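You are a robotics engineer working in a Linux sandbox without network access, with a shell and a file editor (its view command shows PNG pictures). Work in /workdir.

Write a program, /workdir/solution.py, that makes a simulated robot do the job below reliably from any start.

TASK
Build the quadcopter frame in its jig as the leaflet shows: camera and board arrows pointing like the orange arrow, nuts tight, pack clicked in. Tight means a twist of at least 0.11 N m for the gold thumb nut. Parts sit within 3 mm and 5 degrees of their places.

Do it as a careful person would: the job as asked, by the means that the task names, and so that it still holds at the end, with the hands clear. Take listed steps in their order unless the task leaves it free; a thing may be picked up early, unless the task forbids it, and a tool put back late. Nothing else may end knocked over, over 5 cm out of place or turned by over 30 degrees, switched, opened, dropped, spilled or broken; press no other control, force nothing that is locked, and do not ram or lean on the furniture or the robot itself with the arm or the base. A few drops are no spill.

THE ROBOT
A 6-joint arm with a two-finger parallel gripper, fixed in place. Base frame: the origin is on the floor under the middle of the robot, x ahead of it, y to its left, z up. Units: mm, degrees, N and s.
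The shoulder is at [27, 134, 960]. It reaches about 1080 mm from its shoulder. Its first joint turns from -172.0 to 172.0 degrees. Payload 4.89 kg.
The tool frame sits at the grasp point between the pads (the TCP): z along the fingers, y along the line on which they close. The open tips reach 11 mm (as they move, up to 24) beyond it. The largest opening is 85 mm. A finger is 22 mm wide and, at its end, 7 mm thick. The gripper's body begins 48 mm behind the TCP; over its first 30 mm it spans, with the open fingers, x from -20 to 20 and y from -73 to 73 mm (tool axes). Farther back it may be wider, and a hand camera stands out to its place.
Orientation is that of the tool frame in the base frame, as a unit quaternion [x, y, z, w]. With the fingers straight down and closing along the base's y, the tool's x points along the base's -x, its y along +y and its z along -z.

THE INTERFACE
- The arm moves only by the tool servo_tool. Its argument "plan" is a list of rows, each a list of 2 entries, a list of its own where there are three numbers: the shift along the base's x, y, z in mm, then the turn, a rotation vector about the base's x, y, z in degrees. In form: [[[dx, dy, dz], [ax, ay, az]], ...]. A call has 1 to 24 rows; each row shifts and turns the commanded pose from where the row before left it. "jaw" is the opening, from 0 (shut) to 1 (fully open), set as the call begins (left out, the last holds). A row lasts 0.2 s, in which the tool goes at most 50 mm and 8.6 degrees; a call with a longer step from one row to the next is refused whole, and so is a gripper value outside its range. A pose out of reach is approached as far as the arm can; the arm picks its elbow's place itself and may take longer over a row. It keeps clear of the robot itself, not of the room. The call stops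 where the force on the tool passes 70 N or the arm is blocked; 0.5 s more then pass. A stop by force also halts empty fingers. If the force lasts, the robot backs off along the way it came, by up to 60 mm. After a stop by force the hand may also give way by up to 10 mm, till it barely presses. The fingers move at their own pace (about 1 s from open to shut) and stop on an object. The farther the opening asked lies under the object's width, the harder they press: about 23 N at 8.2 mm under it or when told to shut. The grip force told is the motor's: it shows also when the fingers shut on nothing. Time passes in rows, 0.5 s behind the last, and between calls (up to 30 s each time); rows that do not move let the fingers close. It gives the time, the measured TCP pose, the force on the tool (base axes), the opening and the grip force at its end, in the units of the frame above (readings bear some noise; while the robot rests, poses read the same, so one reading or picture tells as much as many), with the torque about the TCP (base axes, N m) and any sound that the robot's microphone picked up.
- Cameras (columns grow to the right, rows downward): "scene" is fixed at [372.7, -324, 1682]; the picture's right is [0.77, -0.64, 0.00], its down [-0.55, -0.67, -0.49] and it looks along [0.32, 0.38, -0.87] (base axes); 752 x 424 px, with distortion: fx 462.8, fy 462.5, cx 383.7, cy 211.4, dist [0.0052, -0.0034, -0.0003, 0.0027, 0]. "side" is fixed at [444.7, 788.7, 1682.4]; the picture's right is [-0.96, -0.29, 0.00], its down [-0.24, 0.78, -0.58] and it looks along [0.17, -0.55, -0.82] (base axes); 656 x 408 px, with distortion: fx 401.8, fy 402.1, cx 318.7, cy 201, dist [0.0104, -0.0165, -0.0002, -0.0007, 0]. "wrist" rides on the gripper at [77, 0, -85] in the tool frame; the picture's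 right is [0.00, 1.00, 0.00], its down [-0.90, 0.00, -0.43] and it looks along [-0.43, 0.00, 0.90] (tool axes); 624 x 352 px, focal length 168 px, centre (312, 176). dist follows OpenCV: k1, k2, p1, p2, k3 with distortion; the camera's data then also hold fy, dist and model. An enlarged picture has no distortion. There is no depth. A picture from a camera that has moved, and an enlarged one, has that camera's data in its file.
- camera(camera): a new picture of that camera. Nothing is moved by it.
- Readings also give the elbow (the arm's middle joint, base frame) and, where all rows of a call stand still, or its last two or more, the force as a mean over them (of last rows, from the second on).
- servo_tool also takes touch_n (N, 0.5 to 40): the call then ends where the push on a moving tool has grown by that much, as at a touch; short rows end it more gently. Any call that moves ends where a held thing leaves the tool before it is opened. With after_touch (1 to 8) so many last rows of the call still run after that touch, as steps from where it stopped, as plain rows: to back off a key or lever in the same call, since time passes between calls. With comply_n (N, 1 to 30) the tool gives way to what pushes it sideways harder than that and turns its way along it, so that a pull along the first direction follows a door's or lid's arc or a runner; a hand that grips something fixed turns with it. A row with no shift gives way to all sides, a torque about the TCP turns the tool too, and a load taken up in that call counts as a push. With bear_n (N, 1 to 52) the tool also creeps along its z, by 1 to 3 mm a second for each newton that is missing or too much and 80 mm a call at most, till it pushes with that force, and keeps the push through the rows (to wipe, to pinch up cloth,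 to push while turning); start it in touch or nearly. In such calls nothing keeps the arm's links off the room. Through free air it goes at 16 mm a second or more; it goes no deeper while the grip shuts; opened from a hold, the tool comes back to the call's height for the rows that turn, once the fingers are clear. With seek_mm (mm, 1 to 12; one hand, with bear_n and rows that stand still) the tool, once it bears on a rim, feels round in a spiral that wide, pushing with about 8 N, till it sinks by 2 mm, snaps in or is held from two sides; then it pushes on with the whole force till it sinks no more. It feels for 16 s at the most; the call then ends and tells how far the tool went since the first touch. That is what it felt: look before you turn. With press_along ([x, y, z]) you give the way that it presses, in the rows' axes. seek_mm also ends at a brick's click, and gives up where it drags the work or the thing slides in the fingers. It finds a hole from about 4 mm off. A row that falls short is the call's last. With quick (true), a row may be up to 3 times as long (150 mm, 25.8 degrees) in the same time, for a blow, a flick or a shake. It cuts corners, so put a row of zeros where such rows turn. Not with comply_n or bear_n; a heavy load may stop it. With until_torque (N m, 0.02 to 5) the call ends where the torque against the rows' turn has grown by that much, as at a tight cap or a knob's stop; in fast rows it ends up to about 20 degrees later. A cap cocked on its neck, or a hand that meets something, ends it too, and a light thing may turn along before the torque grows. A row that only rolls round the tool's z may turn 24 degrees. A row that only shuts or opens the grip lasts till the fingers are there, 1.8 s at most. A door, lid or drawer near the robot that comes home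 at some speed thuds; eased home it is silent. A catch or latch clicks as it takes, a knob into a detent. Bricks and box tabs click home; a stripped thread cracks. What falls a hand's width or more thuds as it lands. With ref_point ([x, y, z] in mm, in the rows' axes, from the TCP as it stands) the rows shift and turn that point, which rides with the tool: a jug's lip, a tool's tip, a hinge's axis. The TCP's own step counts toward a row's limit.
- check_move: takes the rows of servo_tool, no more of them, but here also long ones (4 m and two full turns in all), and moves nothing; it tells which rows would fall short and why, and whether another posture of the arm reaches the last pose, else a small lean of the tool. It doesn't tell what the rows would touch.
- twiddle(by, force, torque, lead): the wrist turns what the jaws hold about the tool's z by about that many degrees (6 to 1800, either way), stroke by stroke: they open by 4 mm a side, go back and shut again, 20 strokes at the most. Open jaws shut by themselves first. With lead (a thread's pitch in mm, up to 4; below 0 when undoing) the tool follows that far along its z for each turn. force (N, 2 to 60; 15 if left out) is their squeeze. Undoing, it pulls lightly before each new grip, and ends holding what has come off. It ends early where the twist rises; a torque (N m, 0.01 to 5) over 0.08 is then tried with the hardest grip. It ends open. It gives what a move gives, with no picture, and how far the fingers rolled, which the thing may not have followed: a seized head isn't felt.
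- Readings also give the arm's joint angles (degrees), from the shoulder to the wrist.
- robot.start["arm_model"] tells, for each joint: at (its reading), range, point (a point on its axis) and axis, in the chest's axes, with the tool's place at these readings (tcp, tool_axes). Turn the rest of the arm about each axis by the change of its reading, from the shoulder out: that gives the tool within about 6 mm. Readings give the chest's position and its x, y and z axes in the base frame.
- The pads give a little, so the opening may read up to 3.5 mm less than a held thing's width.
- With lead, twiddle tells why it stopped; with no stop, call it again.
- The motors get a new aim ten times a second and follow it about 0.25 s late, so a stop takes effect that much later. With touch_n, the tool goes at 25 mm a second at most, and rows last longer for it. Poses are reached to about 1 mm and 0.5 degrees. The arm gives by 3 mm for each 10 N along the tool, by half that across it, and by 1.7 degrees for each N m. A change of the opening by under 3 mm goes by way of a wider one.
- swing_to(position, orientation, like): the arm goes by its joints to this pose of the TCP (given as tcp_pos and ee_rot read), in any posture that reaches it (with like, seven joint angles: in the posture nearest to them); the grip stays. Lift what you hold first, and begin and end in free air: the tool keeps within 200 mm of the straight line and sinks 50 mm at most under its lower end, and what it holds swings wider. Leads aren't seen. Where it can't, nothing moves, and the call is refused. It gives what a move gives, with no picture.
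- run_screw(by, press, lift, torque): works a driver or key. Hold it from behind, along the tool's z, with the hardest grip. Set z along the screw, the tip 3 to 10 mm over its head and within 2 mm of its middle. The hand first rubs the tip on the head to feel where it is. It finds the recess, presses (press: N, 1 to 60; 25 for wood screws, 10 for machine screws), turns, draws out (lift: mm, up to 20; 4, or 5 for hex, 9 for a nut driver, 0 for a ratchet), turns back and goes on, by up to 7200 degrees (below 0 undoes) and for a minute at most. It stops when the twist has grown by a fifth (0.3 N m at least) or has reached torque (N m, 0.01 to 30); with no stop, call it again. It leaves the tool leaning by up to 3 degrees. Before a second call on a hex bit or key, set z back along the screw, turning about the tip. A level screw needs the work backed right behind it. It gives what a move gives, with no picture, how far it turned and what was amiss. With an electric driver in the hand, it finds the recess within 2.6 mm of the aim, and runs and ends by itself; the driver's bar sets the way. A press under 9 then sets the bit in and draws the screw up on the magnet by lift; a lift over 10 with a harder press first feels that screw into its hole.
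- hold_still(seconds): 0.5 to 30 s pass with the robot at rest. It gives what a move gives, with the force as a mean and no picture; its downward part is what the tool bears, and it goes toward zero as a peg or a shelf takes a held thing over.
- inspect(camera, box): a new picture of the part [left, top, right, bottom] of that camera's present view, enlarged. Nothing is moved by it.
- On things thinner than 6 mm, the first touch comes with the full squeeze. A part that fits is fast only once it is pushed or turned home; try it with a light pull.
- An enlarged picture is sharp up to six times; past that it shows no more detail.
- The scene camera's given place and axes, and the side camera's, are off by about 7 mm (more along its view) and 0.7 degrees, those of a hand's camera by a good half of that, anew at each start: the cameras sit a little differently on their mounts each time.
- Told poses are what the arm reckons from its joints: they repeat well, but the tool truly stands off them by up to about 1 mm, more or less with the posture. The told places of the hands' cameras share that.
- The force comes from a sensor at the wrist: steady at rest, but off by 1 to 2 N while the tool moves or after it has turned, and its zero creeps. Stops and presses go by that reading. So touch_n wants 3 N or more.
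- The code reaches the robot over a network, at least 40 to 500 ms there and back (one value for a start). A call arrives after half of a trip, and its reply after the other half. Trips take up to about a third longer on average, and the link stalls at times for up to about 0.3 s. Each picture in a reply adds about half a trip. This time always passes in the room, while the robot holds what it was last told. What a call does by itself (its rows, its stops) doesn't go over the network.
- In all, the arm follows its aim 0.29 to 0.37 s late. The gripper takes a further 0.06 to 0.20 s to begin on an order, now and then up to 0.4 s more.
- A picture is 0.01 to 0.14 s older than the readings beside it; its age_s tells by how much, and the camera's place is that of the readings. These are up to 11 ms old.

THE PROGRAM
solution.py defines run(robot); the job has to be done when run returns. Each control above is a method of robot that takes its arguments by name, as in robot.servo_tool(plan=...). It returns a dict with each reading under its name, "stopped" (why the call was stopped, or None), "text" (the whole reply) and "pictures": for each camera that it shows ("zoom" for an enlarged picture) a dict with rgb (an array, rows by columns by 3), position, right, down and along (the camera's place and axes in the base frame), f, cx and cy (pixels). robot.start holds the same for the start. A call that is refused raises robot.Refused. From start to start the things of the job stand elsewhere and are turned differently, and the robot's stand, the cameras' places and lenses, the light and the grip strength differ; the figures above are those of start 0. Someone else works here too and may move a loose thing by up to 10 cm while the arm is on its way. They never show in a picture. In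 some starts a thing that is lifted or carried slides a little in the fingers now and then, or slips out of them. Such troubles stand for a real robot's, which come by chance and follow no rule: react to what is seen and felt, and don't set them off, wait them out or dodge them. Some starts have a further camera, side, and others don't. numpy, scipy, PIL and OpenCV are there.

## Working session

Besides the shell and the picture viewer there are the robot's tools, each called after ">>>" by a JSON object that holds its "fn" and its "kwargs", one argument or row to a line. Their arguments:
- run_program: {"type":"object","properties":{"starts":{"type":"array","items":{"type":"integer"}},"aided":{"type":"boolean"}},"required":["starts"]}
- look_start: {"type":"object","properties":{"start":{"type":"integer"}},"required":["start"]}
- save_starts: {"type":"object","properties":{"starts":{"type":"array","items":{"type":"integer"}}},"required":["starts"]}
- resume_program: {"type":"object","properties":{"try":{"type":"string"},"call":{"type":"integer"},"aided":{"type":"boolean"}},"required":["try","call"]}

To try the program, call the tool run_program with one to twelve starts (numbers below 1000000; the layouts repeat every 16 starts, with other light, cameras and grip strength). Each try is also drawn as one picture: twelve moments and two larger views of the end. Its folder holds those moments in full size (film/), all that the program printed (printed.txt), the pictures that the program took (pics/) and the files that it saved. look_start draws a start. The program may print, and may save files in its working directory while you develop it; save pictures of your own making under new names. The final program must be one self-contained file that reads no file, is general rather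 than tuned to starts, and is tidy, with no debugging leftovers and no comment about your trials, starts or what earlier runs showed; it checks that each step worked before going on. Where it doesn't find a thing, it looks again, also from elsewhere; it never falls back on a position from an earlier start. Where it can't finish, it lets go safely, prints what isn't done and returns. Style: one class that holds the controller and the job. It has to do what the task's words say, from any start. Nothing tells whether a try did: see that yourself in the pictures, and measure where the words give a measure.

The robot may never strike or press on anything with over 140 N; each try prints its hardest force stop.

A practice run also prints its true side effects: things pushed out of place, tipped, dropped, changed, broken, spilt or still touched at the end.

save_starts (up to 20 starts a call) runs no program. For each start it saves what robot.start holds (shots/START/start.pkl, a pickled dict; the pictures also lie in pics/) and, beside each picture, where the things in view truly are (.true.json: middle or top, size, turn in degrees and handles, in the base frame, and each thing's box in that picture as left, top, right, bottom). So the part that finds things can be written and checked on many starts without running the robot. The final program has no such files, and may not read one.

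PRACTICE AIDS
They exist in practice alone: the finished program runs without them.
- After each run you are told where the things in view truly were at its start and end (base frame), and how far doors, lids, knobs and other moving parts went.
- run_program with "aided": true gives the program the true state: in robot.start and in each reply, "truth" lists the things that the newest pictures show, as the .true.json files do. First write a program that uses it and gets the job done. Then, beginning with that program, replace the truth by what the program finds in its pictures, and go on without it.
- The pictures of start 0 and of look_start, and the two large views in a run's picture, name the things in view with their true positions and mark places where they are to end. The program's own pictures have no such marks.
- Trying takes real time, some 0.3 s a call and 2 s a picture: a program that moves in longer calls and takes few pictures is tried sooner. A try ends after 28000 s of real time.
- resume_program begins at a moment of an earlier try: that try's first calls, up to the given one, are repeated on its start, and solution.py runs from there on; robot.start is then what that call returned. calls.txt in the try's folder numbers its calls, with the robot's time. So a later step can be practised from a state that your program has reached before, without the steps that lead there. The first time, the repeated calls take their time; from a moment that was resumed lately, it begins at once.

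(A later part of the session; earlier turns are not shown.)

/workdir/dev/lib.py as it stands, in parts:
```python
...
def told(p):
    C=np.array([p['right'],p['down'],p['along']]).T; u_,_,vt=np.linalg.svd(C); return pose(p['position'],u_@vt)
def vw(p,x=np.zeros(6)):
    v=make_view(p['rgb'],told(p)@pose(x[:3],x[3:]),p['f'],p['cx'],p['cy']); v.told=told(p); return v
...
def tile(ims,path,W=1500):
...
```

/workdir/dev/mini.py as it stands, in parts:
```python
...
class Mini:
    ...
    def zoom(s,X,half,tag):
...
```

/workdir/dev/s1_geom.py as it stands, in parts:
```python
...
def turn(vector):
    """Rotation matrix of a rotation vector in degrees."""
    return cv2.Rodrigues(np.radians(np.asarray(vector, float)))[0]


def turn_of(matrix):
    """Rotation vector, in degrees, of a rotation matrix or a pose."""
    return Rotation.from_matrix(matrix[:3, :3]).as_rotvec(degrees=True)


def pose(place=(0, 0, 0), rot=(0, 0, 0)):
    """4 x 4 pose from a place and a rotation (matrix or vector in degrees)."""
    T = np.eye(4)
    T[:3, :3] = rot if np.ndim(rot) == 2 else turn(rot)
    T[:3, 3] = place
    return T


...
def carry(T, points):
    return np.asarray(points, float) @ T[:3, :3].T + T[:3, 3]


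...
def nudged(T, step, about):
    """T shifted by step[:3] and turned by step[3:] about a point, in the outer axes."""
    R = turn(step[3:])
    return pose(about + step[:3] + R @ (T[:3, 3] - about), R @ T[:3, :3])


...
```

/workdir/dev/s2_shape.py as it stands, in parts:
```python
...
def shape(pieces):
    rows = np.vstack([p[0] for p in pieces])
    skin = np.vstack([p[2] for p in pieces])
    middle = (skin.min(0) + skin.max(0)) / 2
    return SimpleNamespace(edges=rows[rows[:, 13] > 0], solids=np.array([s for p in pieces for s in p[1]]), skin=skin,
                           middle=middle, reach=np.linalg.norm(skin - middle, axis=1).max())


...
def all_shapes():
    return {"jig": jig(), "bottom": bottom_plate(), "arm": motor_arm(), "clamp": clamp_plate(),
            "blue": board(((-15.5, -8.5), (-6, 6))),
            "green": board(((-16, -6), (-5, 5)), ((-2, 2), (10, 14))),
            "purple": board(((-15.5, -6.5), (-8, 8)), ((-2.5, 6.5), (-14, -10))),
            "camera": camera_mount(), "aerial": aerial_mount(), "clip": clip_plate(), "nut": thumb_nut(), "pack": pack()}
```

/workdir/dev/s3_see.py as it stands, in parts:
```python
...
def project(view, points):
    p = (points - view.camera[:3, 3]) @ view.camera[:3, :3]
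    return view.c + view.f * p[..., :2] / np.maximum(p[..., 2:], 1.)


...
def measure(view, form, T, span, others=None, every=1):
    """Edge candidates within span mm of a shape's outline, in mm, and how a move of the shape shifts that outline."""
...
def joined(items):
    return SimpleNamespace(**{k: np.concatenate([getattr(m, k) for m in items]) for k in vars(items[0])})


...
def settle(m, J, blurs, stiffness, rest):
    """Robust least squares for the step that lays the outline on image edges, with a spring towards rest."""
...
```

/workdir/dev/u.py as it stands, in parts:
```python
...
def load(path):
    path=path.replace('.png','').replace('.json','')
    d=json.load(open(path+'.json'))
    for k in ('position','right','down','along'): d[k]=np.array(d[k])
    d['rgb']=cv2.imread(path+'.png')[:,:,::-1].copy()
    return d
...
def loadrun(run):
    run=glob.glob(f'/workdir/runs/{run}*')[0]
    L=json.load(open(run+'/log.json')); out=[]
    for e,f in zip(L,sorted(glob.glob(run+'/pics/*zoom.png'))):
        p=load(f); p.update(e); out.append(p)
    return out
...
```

>>> {"fn": "run_program", "kwargs": {
  "starts": [4,5,6,7,8,9,10,11,12,13,14,15]
}}

```text
start 4: the program ran to its end; ended at 68 s after 46 calls; force stops 0; side effects: none; picture: runs/013_start4/film.png
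truly, at the start (base frame, mm): studded bottom plate middle [664.0, 260.0, 781.0], turned -92.0 degrees; motor arm middle [907.0, 603.0, 759.0], turned 171.0 degrees; motor arm middle [860.0, 435.0, 769.0], turned -171.0 degrees; motor arm middle [876.0, 115.0, 771.0], turned -36.0 degrees; motor arm middle [747.0, 352.0, 764.0], turned -87.0 degrees; red clamp plate middle [915.0, -102.0, 759.0], turned -90.0 degrees; blue speed controller middle [915.0, -195.0, 759.0], turned 0.0 degrees; green flight controller middle [915.0, -278.0, 759.0], turned 90.0 degrees; purple video board middle [835.0, -278.0, 759.0], turned -90.0 degrees; orange camera mount middle [660.0, -228.0, 756.0], turned 155.0 degrees; blue aerial mount middle [650.0, -405.0, 749.0], turned 81.0 degrees; clip plate middle [698.0, 52.0, 760.0], turned -10.0 degrees; gold thumb nut middle [869.0, -342.0, 747.0], turned 6.0 degrees; gold thumb nut middle [651.0, -116.0, 745.0], turned -73.0 degrees; gold thumb nut middle [688.0, -132.0, 745.0], turned -10.0 degrees; gold thumb nut middle [792.0, 115.0, 751.0], turned -114.0 degrees
truly, at the end (base frame, mm): studded bottom plate middle [664.0, 260.0, 781.0], turned -92.0 degrees; motor arm middle [907.0, 603.0, 759.0], turned 171.0 degrees; motor arm middle [860.0, 435.0, 769.0], turned -171.0 degrees; motor arm middle [876.0, 115.0, 771.0], turned -36.0 degrees; motor arm middle [747.0, 352.0, 764.0], turned -87.0 degrees; red clamp plate middle [915.0, -102.0, 759.0], turned -90.0 degrees; blue speed controller middle [915.0, -195.0, 759.0], turned 0.0 degrees; green flight controller middle [915.0, -278.0, 759.0], turned 90.0 degrees; purple video board middle [835.0, -278.0, 759.0], turned -90.0 degrees; orange camera mount middle [660.0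, -228.0, 756.0], turned 155.0 degrees; blue aerial mount middle [650.0, -405.0, 749.0], turned 81.0 degrees; clip plate middle [698.0, 52.0, 760.0], turned -10.0 degrees; gold thumb nut middle [869.0, -342.0, 747.0], turned 6.0 degrees; gold thumb nut middle [651.0, -116.0, 745.0], turned -73.0 degrees; gold thumb nut middle [688.0, -132.0, 745.0], turned -10.0 degrees; gold thumb nut middle [792.0, 115.0, 751.0], turned -114.0 degrees
68.1 85.99896669387817

start 5: the program ran to its end; ended at 64 s after 46 calls; force stops 0; side effects: none; picture: runs/013_start5/film.png
truly, at the start (base frame, mm): studded bottom plate middle [617.0, 264.0, 778.0], turned -36.0 degrees; motor arm middle [869.0, 599.0, 766.0], turned 155.0 degrees; motor arm middle [696.0, 565.0, 765.0], turned 41.0 degrees; motor arm middle [867.0, 432.0, 775.0], turned 174.0 degrees; motor arm middle [646.0, 450.0, 763.0], turned 35.0 degrees; red clamp plate middle [865.0, -52.0, 759.0], turned -90.0 degrees; blue speed controller middle [865.0, -145.0, 759.0], turned 0.0 degrees; green flight controller middle [865.0, -228.0, 759.0], turned 90.0 degrees; purple video board middle [785.0, -228.0, 759.0], turned -90.0 degrees; orange camera mount middle [804.0, 263.0, 756.0], turned -87.0 degrees; blue aerial mount middle [600.0, -163.0, 749.0], turned 44.0 degrees; clip plate middle [687.0, 106.0, 763.0], turned 9.0 degrees; gold thumb nut middle [721.0, -237.0, 751.0], turned -91.0 degrees; gold thumb nut middle [696.0, 234.0, 751.0], turned -24.0 degrees; gold thumb nut middle [707.0, 12.0, 745.0], turned 38.0 degrees; gold thumb nut middle [761.0, -52.0, 751.0], turned 41.0 degrees
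truly, at the end (base frame, mm): studded bottom plate middle [617.0, 264.0, 778.0], turned -36.0 degrees; motor arm middle [869.0, 599.0, 766.0], turned 155.0 degrees; motor arm middle [696.0, 565.0, 765.0], turned 41.0 degrees; motor arm middle [867.0, 432.0, 775.0], turned 174.0 degrees; motor arm middle [646.0, 450.0, 763.0], turned 35.0 degrees; red clamp plate middle [865.0, -52.0, 759.0], turned -90.0 degrees; blue speed controller middle [865.0, -145.0, 759.0], turned 0.0 degrees; green flight controller middle [865.0, -228.0, 759.0], turned 90.0 degrees; purple video board middle [785.0, -228.0, 759.0], turned -90.0 degrees; orange camera mount middle [804.0, 263.0, 756.0], turned -87.0 degrees; blue aerial mount middle [600.0, -163.0, 749.0], turned 44.0 degrees; clip plate middle [687.0, 106.0, 763.0], turned 9.0 degrees; gold thumb nut middle [721.0, -237.0, 751.0], turned -91.0 degrees; gold thumb nut middle [696.0, 234.0, 751.0], turned -24.0 degrees; gold thumb nut middle [707.0, 12.0, 745.0], turned 38.0 degrees; gold thumb nut middle [761.0, -52.0, 751.0], turned 41.0 degrees
64.0 89.07353949546814

start 6: the program ran to its end; ended at 66 s after 46 calls; force stops 0; side effects: none; picture: runs/013_start6/film.png
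truly, at the start (base frame, mm): studded bottom plate middle [760.0, 206.0, 769.0], turned -6.0 degrees; motor arm middle [714.0, 707.0, 759.0], turned 36.0 degrees; motor arm middle [601.0, 409.0, 765.0], turned 115.0 degrees; motor arm middle [835.0, 580.0, 765.0], turned 152.0 degrees; motor arm middle [585.0, 526.0, 763.0], turned 29.0 degrees; red clamp plate middle [815.0, -2.0, 759.0], turned -90.0 degrees; blue speed controller middle [815.0, -95.0, 759.0], turned 0.0 degrees; green flight controller middle [815.0, -178.0, 759.0], turned 90.0 degrees; purple video board middle [735.0, -178.0, 759.0], turned -90.0 degrees; orange camera mount middle [542.0, -142.0, 756.0], turned -23.0 degrees; blue aerial mount middle [682.0, -25.0, 755.0], turned -86.0 degrees; clip plate middle [568.0, 67.0, 762.0], turned 83.0 degrees; gold thumb nut middle [826.0, 318.0, 747.0], turned 2.0 degrees; gold thumb nut middle [592.0, -192.0, 745.0], turned 165.0 degrees; gold thumb nut middle [994.0, -109.0, 745.0], turned -152.0 degrees; gold thumb nut middle [899.0, -174.0, 745.0], turned -1.0 degrees
truly, at the end (base frame, mm): studded bottom plate middle [760.0, 206.0, 769.0], turned -6.0 degrees; motor arm middle [714.0, 707.0, 759.0], turned 36.0 degrees; motor arm middle [601.0, 409.0, 765.0], turned 115.0 degrees; motor arm middle [835.0, 580.0, 765.0], turned 152.0 degrees; motor arm middle [585.0, 526.0, 763.0], turned 29.0 degrees; red clamp plate middle [815.0, -2.0, 759.0], turned -90.0 degrees; blue speed controller middle [815.0, -95.0, 759.0], turned 0.0 degrees; green flight controller middle [815.0, -178.0, 759.0], turned 90.0 degrees; purple video board middle [735.0, -178.0, 759.0], turned -90.0 degrees; orange camera mount middle [542.0, -142.0, 756.0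], turned -23.0 degrees; blue aerial mount middle [682.0, -25.0, 755.0], turned -86.0 degrees; clip plate middle [568.0, 67.0, 762.0], turned 83.0 degrees; gold thumb nut middle [826.0, 318.0, 747.0], turned 2.0 degrees; gold thumb nut middle [592.0, -192.0, 745.0], turned 165.0 degrees; gold thumb nut middle [994.0, -109.0, 745.0], turned -152.0 degrees; gold thumb nut middle [899.0, -174.0, 745.0], turned -1.0 degrees
66.2 120.33155345916748

start 7: the program ran to its end; ended at 66 s after 46 calls; force stops 0; side effects: none; picture: runs/013_start7/film.png
truly, at the start (base frame, mm): studded bottom plate middle [602.0, 186.0, 778.0], turned -166.0 degrees; motor arm middle [749.0, 439.0, 765.0], turned -91.0 degrees; motor arm middle [598.0, 466.0, 762.0], turned -64.0 degrees; motor arm middle [878.0, 218.0, 751.0], turned -82.0 degrees; motor arm middle [812.0, 74.0, 765.0], turned 73.0 degrees; red clamp plate middle [815.0, -102.0, 759.0], turned -90.0 degrees; blue speed controller middle [815.0, -195.0, 759.0], turned 0.0 degrees; green flight controller middle [815.0, -278.0, 759.0], turned 90.0 degrees; purple video board middle [735.0, -278.0, 759.0], turned -90.0 degrees; orange camera mount middle [709.0, -405.0, 756.0], turned -109.0 degrees; blue aerial mount middle [664.0, 46.0, 762.0], turned 79.0 degrees; clip plate middle [547.0, -215.0, 747.0], turned 67.0 degrees; gold thumb nut middle [796.0, -43.0, 748.0], turned 162.0 degrees; gold thumb nut middle [868.0, -27.0, 745.0], turned 107.0 degrees; gold thumb nut middle [679.0, 135.0, 751.0], turned -111.0 degrees; gold thumb nut middle [870.0, 60.0, 745.0], turned -152.0 degrees
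truly, at the end (base frame, mm): studded bottom plate middle [602.0, 186.0, 778.0], turned -166.0 degrees; motor arm middle [749.0, 439.0, 765.0], turned -91.0 degrees; motor arm middle [598.0, 466.0, 762.0], turned -64.0 degrees; motor arm middle [878.0, 218.0, 751.0], turned -82.0 degrees; motor arm middle [812.0, 74.0, 765.0], turned 73.0 degrees; red clamp plate middle [815.0, -102.0, 759.0], turned -90.0 degrees; blue speed controller middle [815.0, -195.0, 759.0], turned 0.0 degrees; green flight controller middle [815.0, -278.0, 759.0], turned 90.0 degrees; purple video board middle [735.0, -278.0, 759.0], turned -90.0 degrees; orange camera mount middle [709.0, -405.0, 756.0], turned -109.0 degrees; blue aerial mount middle [664.0, 46.0, 762.0], turned 79.0 degrees; clip plate middle [547.0, -215.0, 747.0], turned 67.0 degrees; gold thumb nut middle [796.0, -43.0, 748.0], turned 162.0 degrees; gold thumb nut middle [868.0, -27.0, 745.0], turned 107.0 degrees; gold thumb nut middle [679.0, 135.0, 751.0], turned -111.0 degrees; gold thumb nut middle [870.0, 60.0, 745.0], turned -152.0 degrees
65.5 116.54895830154419

start 8: the program ran to its end; ended at 67 s after 46 calls; force stops 0; side effects: none; picture: runs/013_start8/film.png
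truly, at the start (base frame, mm): studded bottom plate middle [591.0, 204.0, 775.0], turned -90.0 degrees; motor arm middle [918.0, 377.0, 763.0], turned 63.0 degrees; motor arm middle [767.0, 57.0, 765.0], turned -64.0 degrees; motor arm middle [799.0, 350.0, 775.0], turned 50.0 degrees; motor arm middle [771.0, 230.0, 766.0], turned -163.0 degrees; red clamp plate middle [865.0, -152.0, 759.0], turned -90.0 degrees; blue speed controller middle [865.0, -245.0, 759.0], turned 0.0 degrees; green flight controller middle [865.0, -328.0, 759.0], turned 90.0 degrees; purple video board middle [785.0, -328.0, 759.0], turned -90.0 degrees; orange camera mount middle [836.0, -439.0, 756.0], turned 42.0 degrees; blue aerial mount middle [786.0, -200.0, 755.0], turned 167.0 degrees; clip plate middle [608.0, -184.0, 759.0], turned 70.0 degrees; gold thumb nut middle [838.0, 33.0, 751.0], turned 112.0 degrees; gold thumb nut middle [712.0, -122.0, 751.0], turned -131.0 degrees; gold thumb nut middle [719.0, -71.0, 747.0], turned -6.0 degrees; gold thumb nut middle [1004.0, -201.0, 745.0], turned 163.0 degrees
truly, at the end (base frame, mm): studded bottom plate middle [591.0, 204.0, 775.0], turned -90.0 degrees; motor arm middle [918.0, 377.0, 763.0], turned 63.0 degrees; motor arm middle [767.0, 57.0, 765.0], turned -64.0 degrees; motor arm middle [799.0, 350.0, 775.0], turned 50.0 degrees; motor arm middle [771.0, 230.0, 766.0], turned -163.0 degrees; red clamp plate middle [865.0, -152.0, 759.0], turned -90.0 degrees; blue speed controller middle [865.0, -245.0, 759.0], turned 0.0 degrees; green flight controller middle [865.0, -328.0, 759.0], turned 90.0 degrees; purple video board middle [785.0, -328.0, 759.0], turned -90.0 degrees; orange camera mount middle [836.0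, -439.0, 756.0], turned 42.0 degrees; blue aerial mount middle [786.0, -200.0, 755.0], turned 167.0 degrees; clip plate middle [608.0, -184.0, 759.0], turned 70.0 degrees; gold thumb nut middle [838.0, 33.0, 751.0], turned 112.0 degrees; gold thumb nut middle [712.0, -122.0, 751.0], turned -131.0 degrees; gold thumb nut middle [719.0, -71.0, 747.0], turned -6.0 degrees; gold thumb nut middle [1004.0, -201.0, 745.0], turned 163.0 degrees
67.3 93.01933431625366

start 9: the program ran to its end; ended at 91 s after 46 calls; force stops 0; side effects: none; picture: runs/013_start9/film.png
truly, at the start (base frame, mm): studded bottom plate middle [629.0, 77.0, 777.0], turned -46.0 degrees; motor arm middle [781.0, 539.0, 766.0], turned -142.0 degrees; motor arm middle [605.0, 374.0, 762.0], turned -75.0 degrees; motor arm middle [772.0, 430.0, 778.0], turned 13.0 degrees; motor arm middle [792.0, 127.0, 765.0], turned -10.0 degrees; red clamp plate middle [815.0, -102.0, 759.0], turned -90.0 degrees; blue speed controller middle [815.0, -195.0, 759.0], turned 0.0 degrees; green flight controller middle [815.0, -278.0, 759.0], turned 90.0 degrees; purple video board middle [735.0, -278.0, 759.0], turned -90.0 degrees; orange camera mount middle [711.0, 221.0, 756.0], turned -76.0 degrees; blue aerial mount middle [776.0, 11.0, 753.0], turned -120.0 degrees; clip plate middle [510.0, -180.0, 750.0], turned -80.0 degrees; gold thumb nut middle [872.0, -315.0, 747.0], turned 99.0 degrees; gold thumb nut middle [754.0, -117.0, 751.0], turned 73.0 degrees; gold thumb nut middle [554.0, -196.0, 745.0], turned 102.0 degrees; gold thumb nut middle [637.0, -1.0, 748.0], turned -10.0 degrees
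truly, at the end (base frame, mm): studded bottom plate middle [629.0, 77.0, 777.0], turned -46.0 degrees; motor arm middle [781.0, 539.0, 766.0], turned -142.0 degrees; motor arm middle [605.0, 374.0, 762.0], turned -75.0 degrees; motor arm middle [772.0, 430.0, 778.0], turned 13.0 degrees; motor arm middle [792.0, 127.0, 765.0], turned -10.0 degrees; red clamp plate middle [815.0, -102.0, 759.0], turned -90.0 degrees; blue speed controller middle [815.0, -195.0, 759.0], turned 0.0 degrees; green flight controller middle [815.0, -278.0, 759.0], turned 90.0 degrees; purple video board middle [735.0, -278.0, 759.0], turned -90.0 degrees; orange camera mount middle [711.0, 221.0, 756.0], turned -76.0 degrees; blue aerial mount middle [776.0, 11.0, 753.0], turned -120.0 degrees; clip plate middle [510.0, -180.0, 750.0], turned -80.0 degrees; gold thumb nut middle [872.0, -315.0, 747.0], turned 99.0 degrees; gold thumb nut middle [754.0, -117.0, 751.0], turned 73.0 degrees; gold thumb nut middle [554.0, -196.0, 745.0], turned 102.0 degrees; gold thumb nut middle [637.0, -1.0, 748.0], turned -10.0 degrees
90.0 137.70096445083618

start 10: the program ran to its end; ended at 70 s after 46 calls; force stops 0; side effects: none; picture: runs/013_start10/film.png
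truly, at the start (base frame, mm): studded bottom plate middle [642.0, 127.0, 778.0], turned -102.0 degrees; motor arm middle [784.0, 248.0, 751.0], turned -173.0 degrees; motor arm middle [754.0, 569.0, 759.0], turned 0.0 degrees; motor arm middle [776.0, 106.0, 771.0], turned -60.0 degrees; motor arm middle [761.0, 472.0, 772.0], turned -84.0 degrees; red clamp plate middle [810.0, -76.0, 759.0], turned -84.0 degrees; blue speed controller middle [821.0, -168.0, 759.0], turned 6.0 degrees; green flight controller middle [830.0, -251.0, 759.0], turned 96.0 degrees; purple video board middle [750.0, -260.0, 759.0], turned -84.0 degrees; orange camera mount middle [557.0, -307.0, 756.0], turned -93.0 degrees; blue aerial mount middle [727.0, -409.0, 749.0], turned -169.0 degrees; clip plate middle [531.0, -86.0, 760.0], turned 81.0 degrees; gold thumb nut middle [869.0, 45.0, 745.0], turned -87.0 degrees; gold thumb nut middle [813.0, -376.0, 745.0], turned -80.0 degrees; gold thumb nut middle [697.0, 34.0, 751.0], turned 77.0 degrees; yellow clip-in pack middle [623.0, -178.0, 759.0], turned 50.0 degrees
truly, at the end (base frame, mm): studded bottom plate middle [642.0, 127.0, 778.0], turned -102.0 degrees; motor arm middle [784.0, 248.0, 751.0], turned -173.0 degrees; motor arm middle [754.0, 569.0, 759.0], turned 0.0 degrees; motor arm middle [776.0, 106.0, 771.0], turned -60.0 degrees; motor arm middle [761.0, 472.0, 772.0], turned -84.0 degrees; red clamp plate middle [810.0, -76.0, 759.0], turned -84.0 degrees; blue speed controller middle [821.0, -168.0, 759.0], turned 6.0 degrees; green flight controller middle [830.0, -251.0, 759.0], turned 96.0 degrees; purple video board middle [750.0, -260.0, 759.0], turned -84.0 degrees; orange camera mount middle [557.0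, -307.0, 756.0], turned -93.0 degrees; blue aerial mount middle [727.0, -409.0, 749.0], turned -169.0 degrees; clip plate middle [531.0, -86.0, 760.0], turned 81.0 degrees; gold thumb nut middle [869.0, 45.0, 745.0], turned -87.0 degrees; gold thumb nut middle [813.0, -376.0, 745.0], turned -80.0 degrees; gold thumb nut middle [697.0, 34.0, 751.0], turned 77.0 degrees; gold thumb nut middle [674.0, 131.0, 752.0], turned -67.0 degrees
69.4 87.41283369064331

start 11: the program ran to its end; ended at 66 s after 46 calls; force stops 0; side effects: none; picture: runs/013_start11/film.png
truly, at the start (base frame, mm): studded bottom plate middle [656.0, 178.0, 769.0], turned -4.0 degrees; motor arm middle [909.0, 406.0, 766.0], turned 106.0 degrees; motor arm middle [814.0, 377.0, 774.0], turned -45.0 degrees; motor arm middle [759.0, 254.0, 770.0], turned -176.0 degrees; motor arm middle [919.0, 200.0, 765.0], turned 125.0 degrees; red clamp plate middle [915.0, -206.0, 759.0], turned -90.0 degrees; blue speed controller middle [915.0, -299.0, 759.0], turned 0.0 degrees; green flight controller middle [915.0, -382.0, 759.0], turned 90.0 degrees; purple video board middle [835.0, -382.0, 759.0], turned -90.0 degrees; orange camera mount middle [855.0, -270.0, 762.0], turned 174.0 degrees; blue aerial mount middle [840.0, -467.0, 750.0], turned 137.0 degrees; clip plate middle [790.0, 23.0, 765.0], turned -55.0 degrees; gold thumb nut middle [749.0, -367.0, 751.0], turned -33.0 degrees; gold thumb nut middle [993.0, 34.0, 745.0], turned 49.0 degrees; gold thumb nut middle [792.0, -133.0, 745.0], turned 78.0 degrees; gold thumb nut middle [656.0, -261.0, 745.0], turned -112.0 degrees
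truly, at the end (base frame, mm): studded bottom plate middle [656.0, 178.0, 769.0], turned -4.0 degrees; motor arm middle [909.0, 406.0, 766.0], turned 106.0 degrees; motor arm middle [814.0, 377.0, 774.0], turned -45.0 degrees; motor arm middle [759.0, 254.0, 770.0], turned -176.0 degrees; motor arm middle [919.0, 200.0, 765.0], turned 125.0 degrees; red clamp plate middle [915.0, -206.0, 759.0], turned -90.0 degrees; blue speed controller middle [915.0, -299.0, 759.0], turned 0.0 degrees; green flight controller middle [915.0, -382.0, 759.0], turned 90.0 degrees; purple video board middle [835.0, -382.0, 759.0], turned -90.0 degrees; orange camera mount middle [855.0, -270.0, 762.0], turned 174.0 degrees; blue aerial mount middle [840.0, -467.0, 750.0], turned 137.0 degrees; clip plate middle [790.0, 23.0, 765.0], turned -55.0 degrees; gold thumb nut middle [749.0, -367.0, 751.0], turned -33.0 degrees; gold thumb nut middle [993.0, 34.0, 745.0], turned 49.0 degrees; gold thumb nut middle [792.0, -133.0, 745.0], turned 78.0 degrees; gold thumb nut middle [656.0, -261.0, 745.0], turned -112.0 degrees
65.7 127.04633498191833

start 12: the program ran to its end; ended at 72 s after 46 calls; force stops 0; side effects: none; picture: runs/013_start12/film.png
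truly, at the start (base frame, mm): studded bottom plate middle [657.0, 61.0, 778.0], turned -115.0 degrees; motor arm middle [768.0, 541.0, 775.0], turned -164.0 degrees; motor arm middle [548.0, 380.0, 759.0], turned -34.0 degrees; motor arm middle [740.0, 242.0, 751.0], turned 179.0 degrees; motor arm middle [731.0, 409.0, 777.0], turned 129.0 degrees; red clamp plate middle [815.0, -102.0, 759.0], turned -90.0 degrees; blue speed controller middle [815.0, -195.0, 759.0], turned 0.0 degrees; green flight controller middle [815.0, -278.0, 759.0], turned 90.0 degrees; purple video board middle [735.0, -278.0, 759.0], turned -90.0 degrees; orange camera mount middle [536.0, -185.0, 756.0], turned -101.0 degrees; blue aerial mount middle [647.0, -293.0, 752.0], turned -34.0 degrees; clip plate middle [547.0, 76.0, 765.0], turned 77.0 degrees; gold thumb nut middle [682.0, -398.0, 745.0], turned -61.0 degrees; gold thumb nut middle [639.0, 134.0, 749.0], turned -153.0 degrees; gold thumb nut middle [725.0, -37.0, 745.0], turned -54.0 degrees; gold thumb nut middle [780.0, 105.0, 751.0], turned -162.0 degrees
truly, at the end (base frame, mm): studded bottom plate middle [657.0, 61.0, 778.0], turned -115.0 degrees; motor arm middle [768.0, 541.0, 775.0], turned -164.0 degrees; motor arm middle [548.0, 380.0, 759.0], turned -34.0 degrees; motor arm middle [740.0, 242.0, 751.0], turned 179.0 degrees; motor arm middle [731.0, 409.0, 777.0], turned 129.0 degrees; red clamp plate middle [815.0, -102.0, 759.0], turned -90.0 degrees; blue speed controller middle [815.0, -195.0, 759.0], turned 0.0 degrees; green flight controller middle [815.0, -278.0, 759.0], turned 90.0 degrees; purple video board middle [735.0, -278.0, 759.0], turned -90.0 degrees; orange camera mount middle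 [536.0, -185.0, 756.0], turned -101.0 degrees; blue aerial mount middle [647.0, -293.0, 752.0], turned -34.0 degrees; clip plate middle [547.0, 76.0, 765.0], turned 77.0 degrees; gold thumb nut middle [682.0, -398.0, 745.0], turned -61.0 degrees; gold thumb nut middle [639.0, 134.0, 749.0], turned -153.0 degrees; gold thumb nut middle [725.0, -37.0, 745.0], turned -54.0 degrees; gold thumb nut middle [780.0, 105.0, 751.0], turned -162.0 degrees
71.7 127.66067290306091

start 13: the program ran to its end; ended at 71 s after 46 calls; force stops 0; side effects: none; picture: runs/013_start13/film.png
truly, at the start (base frame, mm): studded bottom plate middle [588.0, 212.0, 773.0], turned 104.0 degrees; motor arm middle [849.0, 397.0, 775.0], turned 162.0 degrees; motor arm middle [776.0, 297.0, 775.0], turned 80.0 degrees; motor arm middle [737.0, -7.0, 765.0], turned -111.0 degrees; motor arm middle [884.0, -4.0, 765.0], turned -108.0 degrees; red clamp plate middle [855.0, -192.0, 759.0], turned -90.0 degrees; blue speed controller middle [855.0, -285.0, 759.0], turned 0.0 degrees; green flight controller middle [856.0, -368.0, 759.0], turned 90.0 degrees; purple video board middle [776.0, -368.0, 759.0], turned -90.0 degrees; orange camera mount middle [739.0, -268.0, 762.0], turned -156.0 degrees; blue aerial mount middle [753.0, -451.0, 750.0], turned 52.0 degrees; clip plate middle [568.0, -233.0, 757.0], turned -93.0 degrees; gold thumb nut middle [750.0, 107.0, 751.0], turned 104.0 degrees; gold thumb nut middle [925.0, 28.0, 745.0], turned -87.0 degrees; gold thumb nut middle [963.0, -416.0, 745.0], turned 133.0 degrees; gold thumb nut middle [621.0, -418.0, 745.0], turned -104.0 degrees
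truly, at the end (base frame, mm): studded bottom plate middle [588.0, 212.0, 773.0], turned 104.0 degrees; motor arm middle [849.0, 397.0, 775.0], turned 162.0 degrees; motor arm middle [776.0, 297.0, 775.0], turned 80.0 degrees; motor arm middle [737.0, -7.0, 765.0], turned -111.0 degrees; motor arm middle [884.0, -4.0, 765.0], turned -108.0 degrees; red clamp plate middle [855.0, -192.0, 759.0], turned -90.0 degrees; blue speed controller middle [855.0, -285.0, 759.0], turned 0.0 degrees; green flight controller middle [856.0, -368.0, 759.0], turned 90.0 degrees; purple video board middle [776.0, -368.0, 759.0], turned -90.0 degrees; orange camera mount middle [739.0, -268.0, 762.0], turned -156.0 degrees; blue aerial mount middle [753.0, -451.0, 750.0], turned 52.0 degrees; clip plate middle [568.0, -233.0, 757.0], turned -93.0 degrees; gold thumb nut middle [750.0, 107.0, 751.0], turned 104.0 degrees; gold thumb nut middle [925.0, 28.0, 745.0], turned -87.0 degrees; gold thumb nut middle [963.0, -416.0, 745.0], turned 133.0 degrees; gold thumb nut middle [621.0, -418.0, 745.0], turned -104.0 degrees
71.1 127.28590703010559

start 14: the program ran to its end; ended at 66 s after 46 calls; force stops 0; side effects: none; picture: runs/013_start14/film.png
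truly, at the start (base frame, mm): studded bottom plate middle [632.0, -56.0, 777.0], turned -160.0 degrees; motor arm middle [687.0, 243.0, 765.0], turned -134.0 degrees; motor arm middle [559.0, 250.0, 759.0], turned -108.0 degrees; motor arm middle [823.0, 459.0, 759.0], turned -131.0 degrees; motor arm middle [765.0, 122.0, 762.0], turned 4.0 degrees; red clamp plate middle [815.0, -252.0, 759.0], turned -90.0 degrees; blue speed controller middle [815.0, -345.0, 759.0], turned 0.0 degrees; green flight controller middle [815.0, -428.0, 759.0], turned 90.0 degrees; purple video board middle [735.0, -428.0, 759.0], turned -90.0 degrees; orange camera mount middle [871.0, 20.0, 756.0], turned 178.0 degrees; blue aerial mount middle [998.0, -276.0, 749.0], turned -152.0 degrees; clip plate middle [561.0, -237.0, 757.0], turned -92.0 degrees; gold thumb nut middle [584.0, -502.0, 745.0], turned 92.0 degrees; gold thumb nut middle [878.0, -98.0, 745.0], turned -68.0 degrees; gold thumb nut middle [551.0, -397.0, 745.0], turned 30.0 degrees; gold thumb nut middle [859.0, -330.0, 751.0], turned 47.0 degrees
truly, at the end (base frame, mm): studded bottom plate middle [632.0, -56.0, 777.0], turned -160.0 degrees; motor arm middle [687.0, 243.0, 765.0], turned -134.0 degrees; motor arm middle [559.0, 250.0, 759.0], turned -108.0 degrees; motor arm middle [823.0, 459.0, 759.0], turned -131.0 degrees; motor arm middle [765.0, 122.0, 762.0], turned 4.0 degrees; red clamp plate middle [815.0, -252.0, 759.0], turned -90.0 degrees; blue speed controller middle [815.0, -345.0, 759.0], turned 0.0 degrees; green flight controller middle [815.0, -428.0, 759.0], turned 90.0 degrees; purple video board middle [735.0, -428.0, 759.0], turned -90.0 degrees; orange camera mount middle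 [871.0, 20.0, 756.0], turned 178.0 degrees; blue aerial mount middle [998.0, -276.0, 749.0], turned -152.0 degrees; clip plate middle [561.0, -237.0, 757.0], turned -92.0 degrees; gold thumb nut middle [584.0, -502.0, 745.0], turned 92.0 degrees; gold thumb nut middle [878.0, -98.0, 745.0], turned -68.0 degrees; gold thumb nut middle [551.0, -397.0, 745.0], turned 30.0 degrees; gold thumb nut middle [859.0, -330.0, 751.0], turned 47.0 degrees
65.6 112.56858515739441

start 15: the program ran to its end; ended at 69 s after 46 calls; force stops 0; side effects: none; picture: runs/013_start15/film.png
truly, at the start (base frame, mm): studded bottom plate middle [643.0, 123.0, 781.0], turned -89.0 degrees; motor arm middle [933.0, 436.0, 768.0], turned -35.0 degrees; motor arm middle [728.0, 382.0, 759.0], turned -90.0 degrees; motor arm middle [841.0, 252.0, 770.0], turned 122.0 degrees; motor arm middle [737.0, 176.0, 764.0], turned 92.0 degrees; red clamp plate middle [915.0, -152.0, 759.0], turned -90.0 degrees; blue speed controller middle [915.0, -245.0, 759.0], turned 0.0 degrees; green flight controller middle [915.0, -328.0, 759.0], turned 90.0 degrees; purple video board middle [835.0, -328.0, 759.0], turned -90.0 degrees; orange camera mount middle [797.0, 144.0, 761.0], turned -180.0 degrees; blue aerial mount middle [787.0, -187.0, 755.0], turned -123.0 degrees; clip plate middle [706.0, -50.0, 763.0], turned -178.0 degrees; gold thumb nut middle [941.0, 94.0, 751.0], turned 44.0 degrees; gold thumb nut middle [971.0, -228.0, 747.0], turned 90.0 degrees; gold thumb nut middle [1019.0, -314.0, 745.0], turned 93.0 degrees; gold thumb nut middle [741.0, -378.0, 751.0], turned 0.0 degrees
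truly, at the end (base frame, mm): studded bottom plate middle [643.0, 123.0, 781.0], turned -89.0 degrees; motor arm middle [933.0, 436.0, 768.0], turned -35.0 degrees; motor arm middle [728.0, 382.0, 759.0], turned -90.0 degrees; motor arm middle [841.0, 252.0, 770.0], turned 122.0 degrees; motor arm middle [737.0, 176.0, 764.0], turned 92.0 degrees; red clamp plate middle [915.0, -152.0, 759.0], turned -90.0 degrees; blue speed controller middle [915.0, -245.0, 759.0], turned 0.0 degrees; green flight controller middle [915.0, -328.0, 759.0], turned 90.0 degrees; purple video board middle [835.0, -328.0, 759.0], turned -90.0 degrees; orange camera mount middle [797.0, 144.0, 761.0], turned -180.0 degrees; blue aerial mount middle [787.0, -187.0, 755.0], turned -123.0 degrees; clip plate middle [706.0, -50.0, 763.0], turned -178.0 degrees; gold thumb nut middle [941.0, 94.0, 751.0], turned 44.0 degrees; gold thumb nut middle [971.0, -228.0, 747.0], turned 90.0 degrees; gold thumb nut middle [1019.0, -314.0, 745.0], turned 93.0 degrees; gold thumb nut middle [741.0, -378.0, 751.0], turned 0.0 degrees
69.2 122.78717160224915
```

```bash
cd /workdir/dev
cat >> lib.py <<'E'
S=all_shapes()
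def run_of(L): return f'012_start{16+L}' if L<4 else f'013_start{L}'
def loadL(L):
    run='/workdir/runs/'+run_of(L);G=json.load(open(run+'/log.json')); out=[]
    for e,f in zip(G,sorted(glob.glob(run+'/pics/*zoom.png'))):
        p=U.load(f); p.update(e); out.append(p)
    return out
NAMES={'studded':'bottom','motor':'arm','red':'clamp','blue s':'blue','green':'green','purple':'purple','orange':'camera','blue a':'aerial','clip':'clip','gold':'nut','yellow':'pack'}
def kind_of(n): return [v for k,v in NAMES.items() if n.startswith(k)][0]
def truthL(L):
    out={}
    for s in (L,L+16):
      for f in glob.glob(f'/workdir/shots/{s}/pics/*.true.json'):
        for t in json.load(open(f))['things']: out[t['name'],tuple(t['centre'])]=dict(t,kind=kind_of(t['name']))
    return list(out.values())
def jig0(L):
    th=[t for t in truthL(L) if t['kind']=='clamp'][0];R=turn((0,0,th['yaw']+90));J=np.array(th['centre'])-R@[70,-202,0];J[2]=746
    return pose(J,(0,0,th['yaw']))
def calib(V,T,form,x=np.zeros(6)):
    x=x.copy()
    for span in (8,6,4,2.5,1.5,1,.7,.7):
        ms=[]
        for v in V:
            v.camera=v.told@pose(x[:3],x[3:]); m=measure(v,form,T,span)
            if m is None: continue
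            g=m.J[:,:3];R=v.camera[:3,:3]
            m.J=np.c_[m.J,-g@R,-np.radians(np.cross(m.points-v.camera[:3,3],g))@R]; ms.append(m)
        m=joined(ms);K=np.diag(1/np.r_[[30.]*6,[5.]*3,[1.]*3]**2)
        st,H=settle(m,m.J,span*np.array([.5,.5,.4,.33,.27,.22]),K,np.r_[np.zeros(6),-x])
        T=nudged(T,st[:6],carry(T,form.middle));x=x+st[6:]
    return x,T,np.sqrt(np.diag(np.linalg.inv(H)))
def mosaic(V,T,Sc=1.25,z=0,box=(-600,600,-320,340),grid=True):
  xs,ys=np.meshgrid(np.arange(box[0],box[1],1/Sc),np.arange(box[3],box[2],-1/Sc))
  W=carry(T,np.stack([xs,ys,0*xs+z],-1));out=np.zeros(xs.shape+(3,),np.uint8);best=np.full(xs.shape,1e9)
  for v in V:
    q=project(v,W);r=cv2.remap(v.rgb,(q-.5).astype(np.float32),None,cv2.INTER_CUBIC)
    d=np.linalg.norm(W-v.camera[:3,3],axis=-1);d[(q<1).any(-1)|(q>v.size-1).any(-1)]=2e9
    m=d<best;out[m]=r[m];best[m]=d[m]
  if grid:
    for a in range(-600,600,grid*50):
        c=int((a-box[0])*Sc)
        if 0<=c<out.shape[1]: out[::5,c]=(255,255,0);cv2.putText(out,str(a),(c+1,10),0,.35,(255,0,255),1)
    for a in range(-300,440,grid*50):
        c=int((box[3]-a)*Sc)
        if 0<=c<out.shape[0]: out[c,::5]=(255,255,0);cv2.putText(out,str(a),(1,c-1),0,.35,(255,0,255),1)
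  return out
E
cat > t4.py <<'E'
exec(open('/workdir/dev/lib.py').read())
C={}
for L in range(16):
    Q=loadL(L);J=jig0(L)
    x,T,sd=calib([vw(p) for p in Q if p['tag'] in('jig','jig0')],J,S['jig']);C[L]=(x,T)
    print(L,x,J[:3,3],T[:3,3]-J[:3,3],turn_of(T),sd[[2,8]])
    cv2.imwrite(f'/tmp/m{L}.png',mosaic([vw(p,x) for p in Q if p['tag']=='survey'],T,.64,grid=2)[:,:,::-1])
pickle.dump(C,open('calibs.pkl','wb'))
for k in (0,1): tile([cv2.imread(f'/tmp/m{L}.png')[:,:,::-1] for L in range(8*k,8*k+8)],f'/tmp/v{k}.png',1600)
E
python t4.py
```

```text
0 [-1.77 -1.47 -3.68 -0.04  0.16 -0.28] [745. 150. 746.] [-0.7   0.65 -0.42] [  0.08   0.13 -90.02] [0.2 0.2]
1 [ 3.73  3.32  1.99  0.04 -0.37 -0.01] [745.   0. 746.] [-1.45 -0.58 -0.82] [ -0.17   0.15 -90.25] [0.23 0.23]
2 [-1.02  1.64  1.39 -0.15  0.13  0.29] [745.  50. 746.] [-1.1   1.05 -0.07] [ -0.1    0.11 -90.13] [0.23 0.22]
3 [ 0.72 -2.55 -1.46 -0.07 -0.27  0.09] [795. 100. 746.] [ 0.16 -0.05  0.03] [  0.08  -0.04 -90.28] [0.2 0.2]
4 [-1.49 -4.74  2.4   0.22  0.03  0.04] [845. 100. 746.] [-0.12 -0.63  0.59] [  0.02  -0.02 -90.2 ] [0.19 0.19]
5 [-1.87 -4.05  0.97  0.19  0.44  0.1 ] [795. 150. 746.] [ 0.31 -0.76  0.27] [ -0.07  -0.08 -90.03] [0.2 0.2]
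6 [ 3.36  0.41  6.97  0.15 -0.08 -0.1 ] [745. 200. 746.] [ 0.01 -0.81  0.42] [  0.02   0.02 -90.15] [0.23 0.22]
7 [-2.25  2.05 -4.58  0.06  0.21 -0.13] [745. 100. 746.] [ 0.   -1.23  0.42] [ -0.01  -0.13 -89.9 ] [0.22 0.22]
8 [ 1.59 -1.23 -2.41  0.52  0.02 -0.01] [795.  50. 746.] [-0.42  0.42  0.29] [  0.12  -0.02 -89.78] [0.19 0.19]
9 [-2.09  0.87 -2.98  0.25 -0.27 -0.02] [745. 100. 746.] [ 0.94 -0.7   0.55] [  0.12  -0.1  -89.82] [0.21 0.22]
10 [ 0.61  0.99  1.62  0.27  0.16 -0.05] [719.27 117.58 746.  ] [ 0.38  1.5  -0.98] [  0.65  -0.48 -81.12] [0.52 0.51]
11 [-0.17 -2.95 -5.55  0.16 -0.12 -0.04] [845.  -4. 746.] [0.15 4.84 0.56] [ -0.01   0.08 -89.98] [0.22 0.22]
12 [-2.56  1.28  3.35 -0.22 -0.5   0.48] [745. 100. 746.] [-0.65  0.23  0.5 ] [ -0.01   0.08 -90.02] [0.27 0.27]
13 [-0.59 -2.18  6.79 -0.47 -0.34 -1.57] [785.  10. 746.] [ 4.67 -6.82 -9.27] [ -0.97   0.65 -88.72] [0.49 0.49]
14 [ 1.43  0.62  0.18  0.09 -0.04  0.63] [745. -50. 746.] [-0.2  -0.59  0.22] [ -0.13   0.02 -90.13] [0.23 0.23]
15 [-5.73 -3.1  -3.96 -0.07  0.16  0.11] [845.  50. 746.] [ 0.69 -0.05 -0.04] [  0.05  -0.06 -90.11] [0.2 0.2]
```

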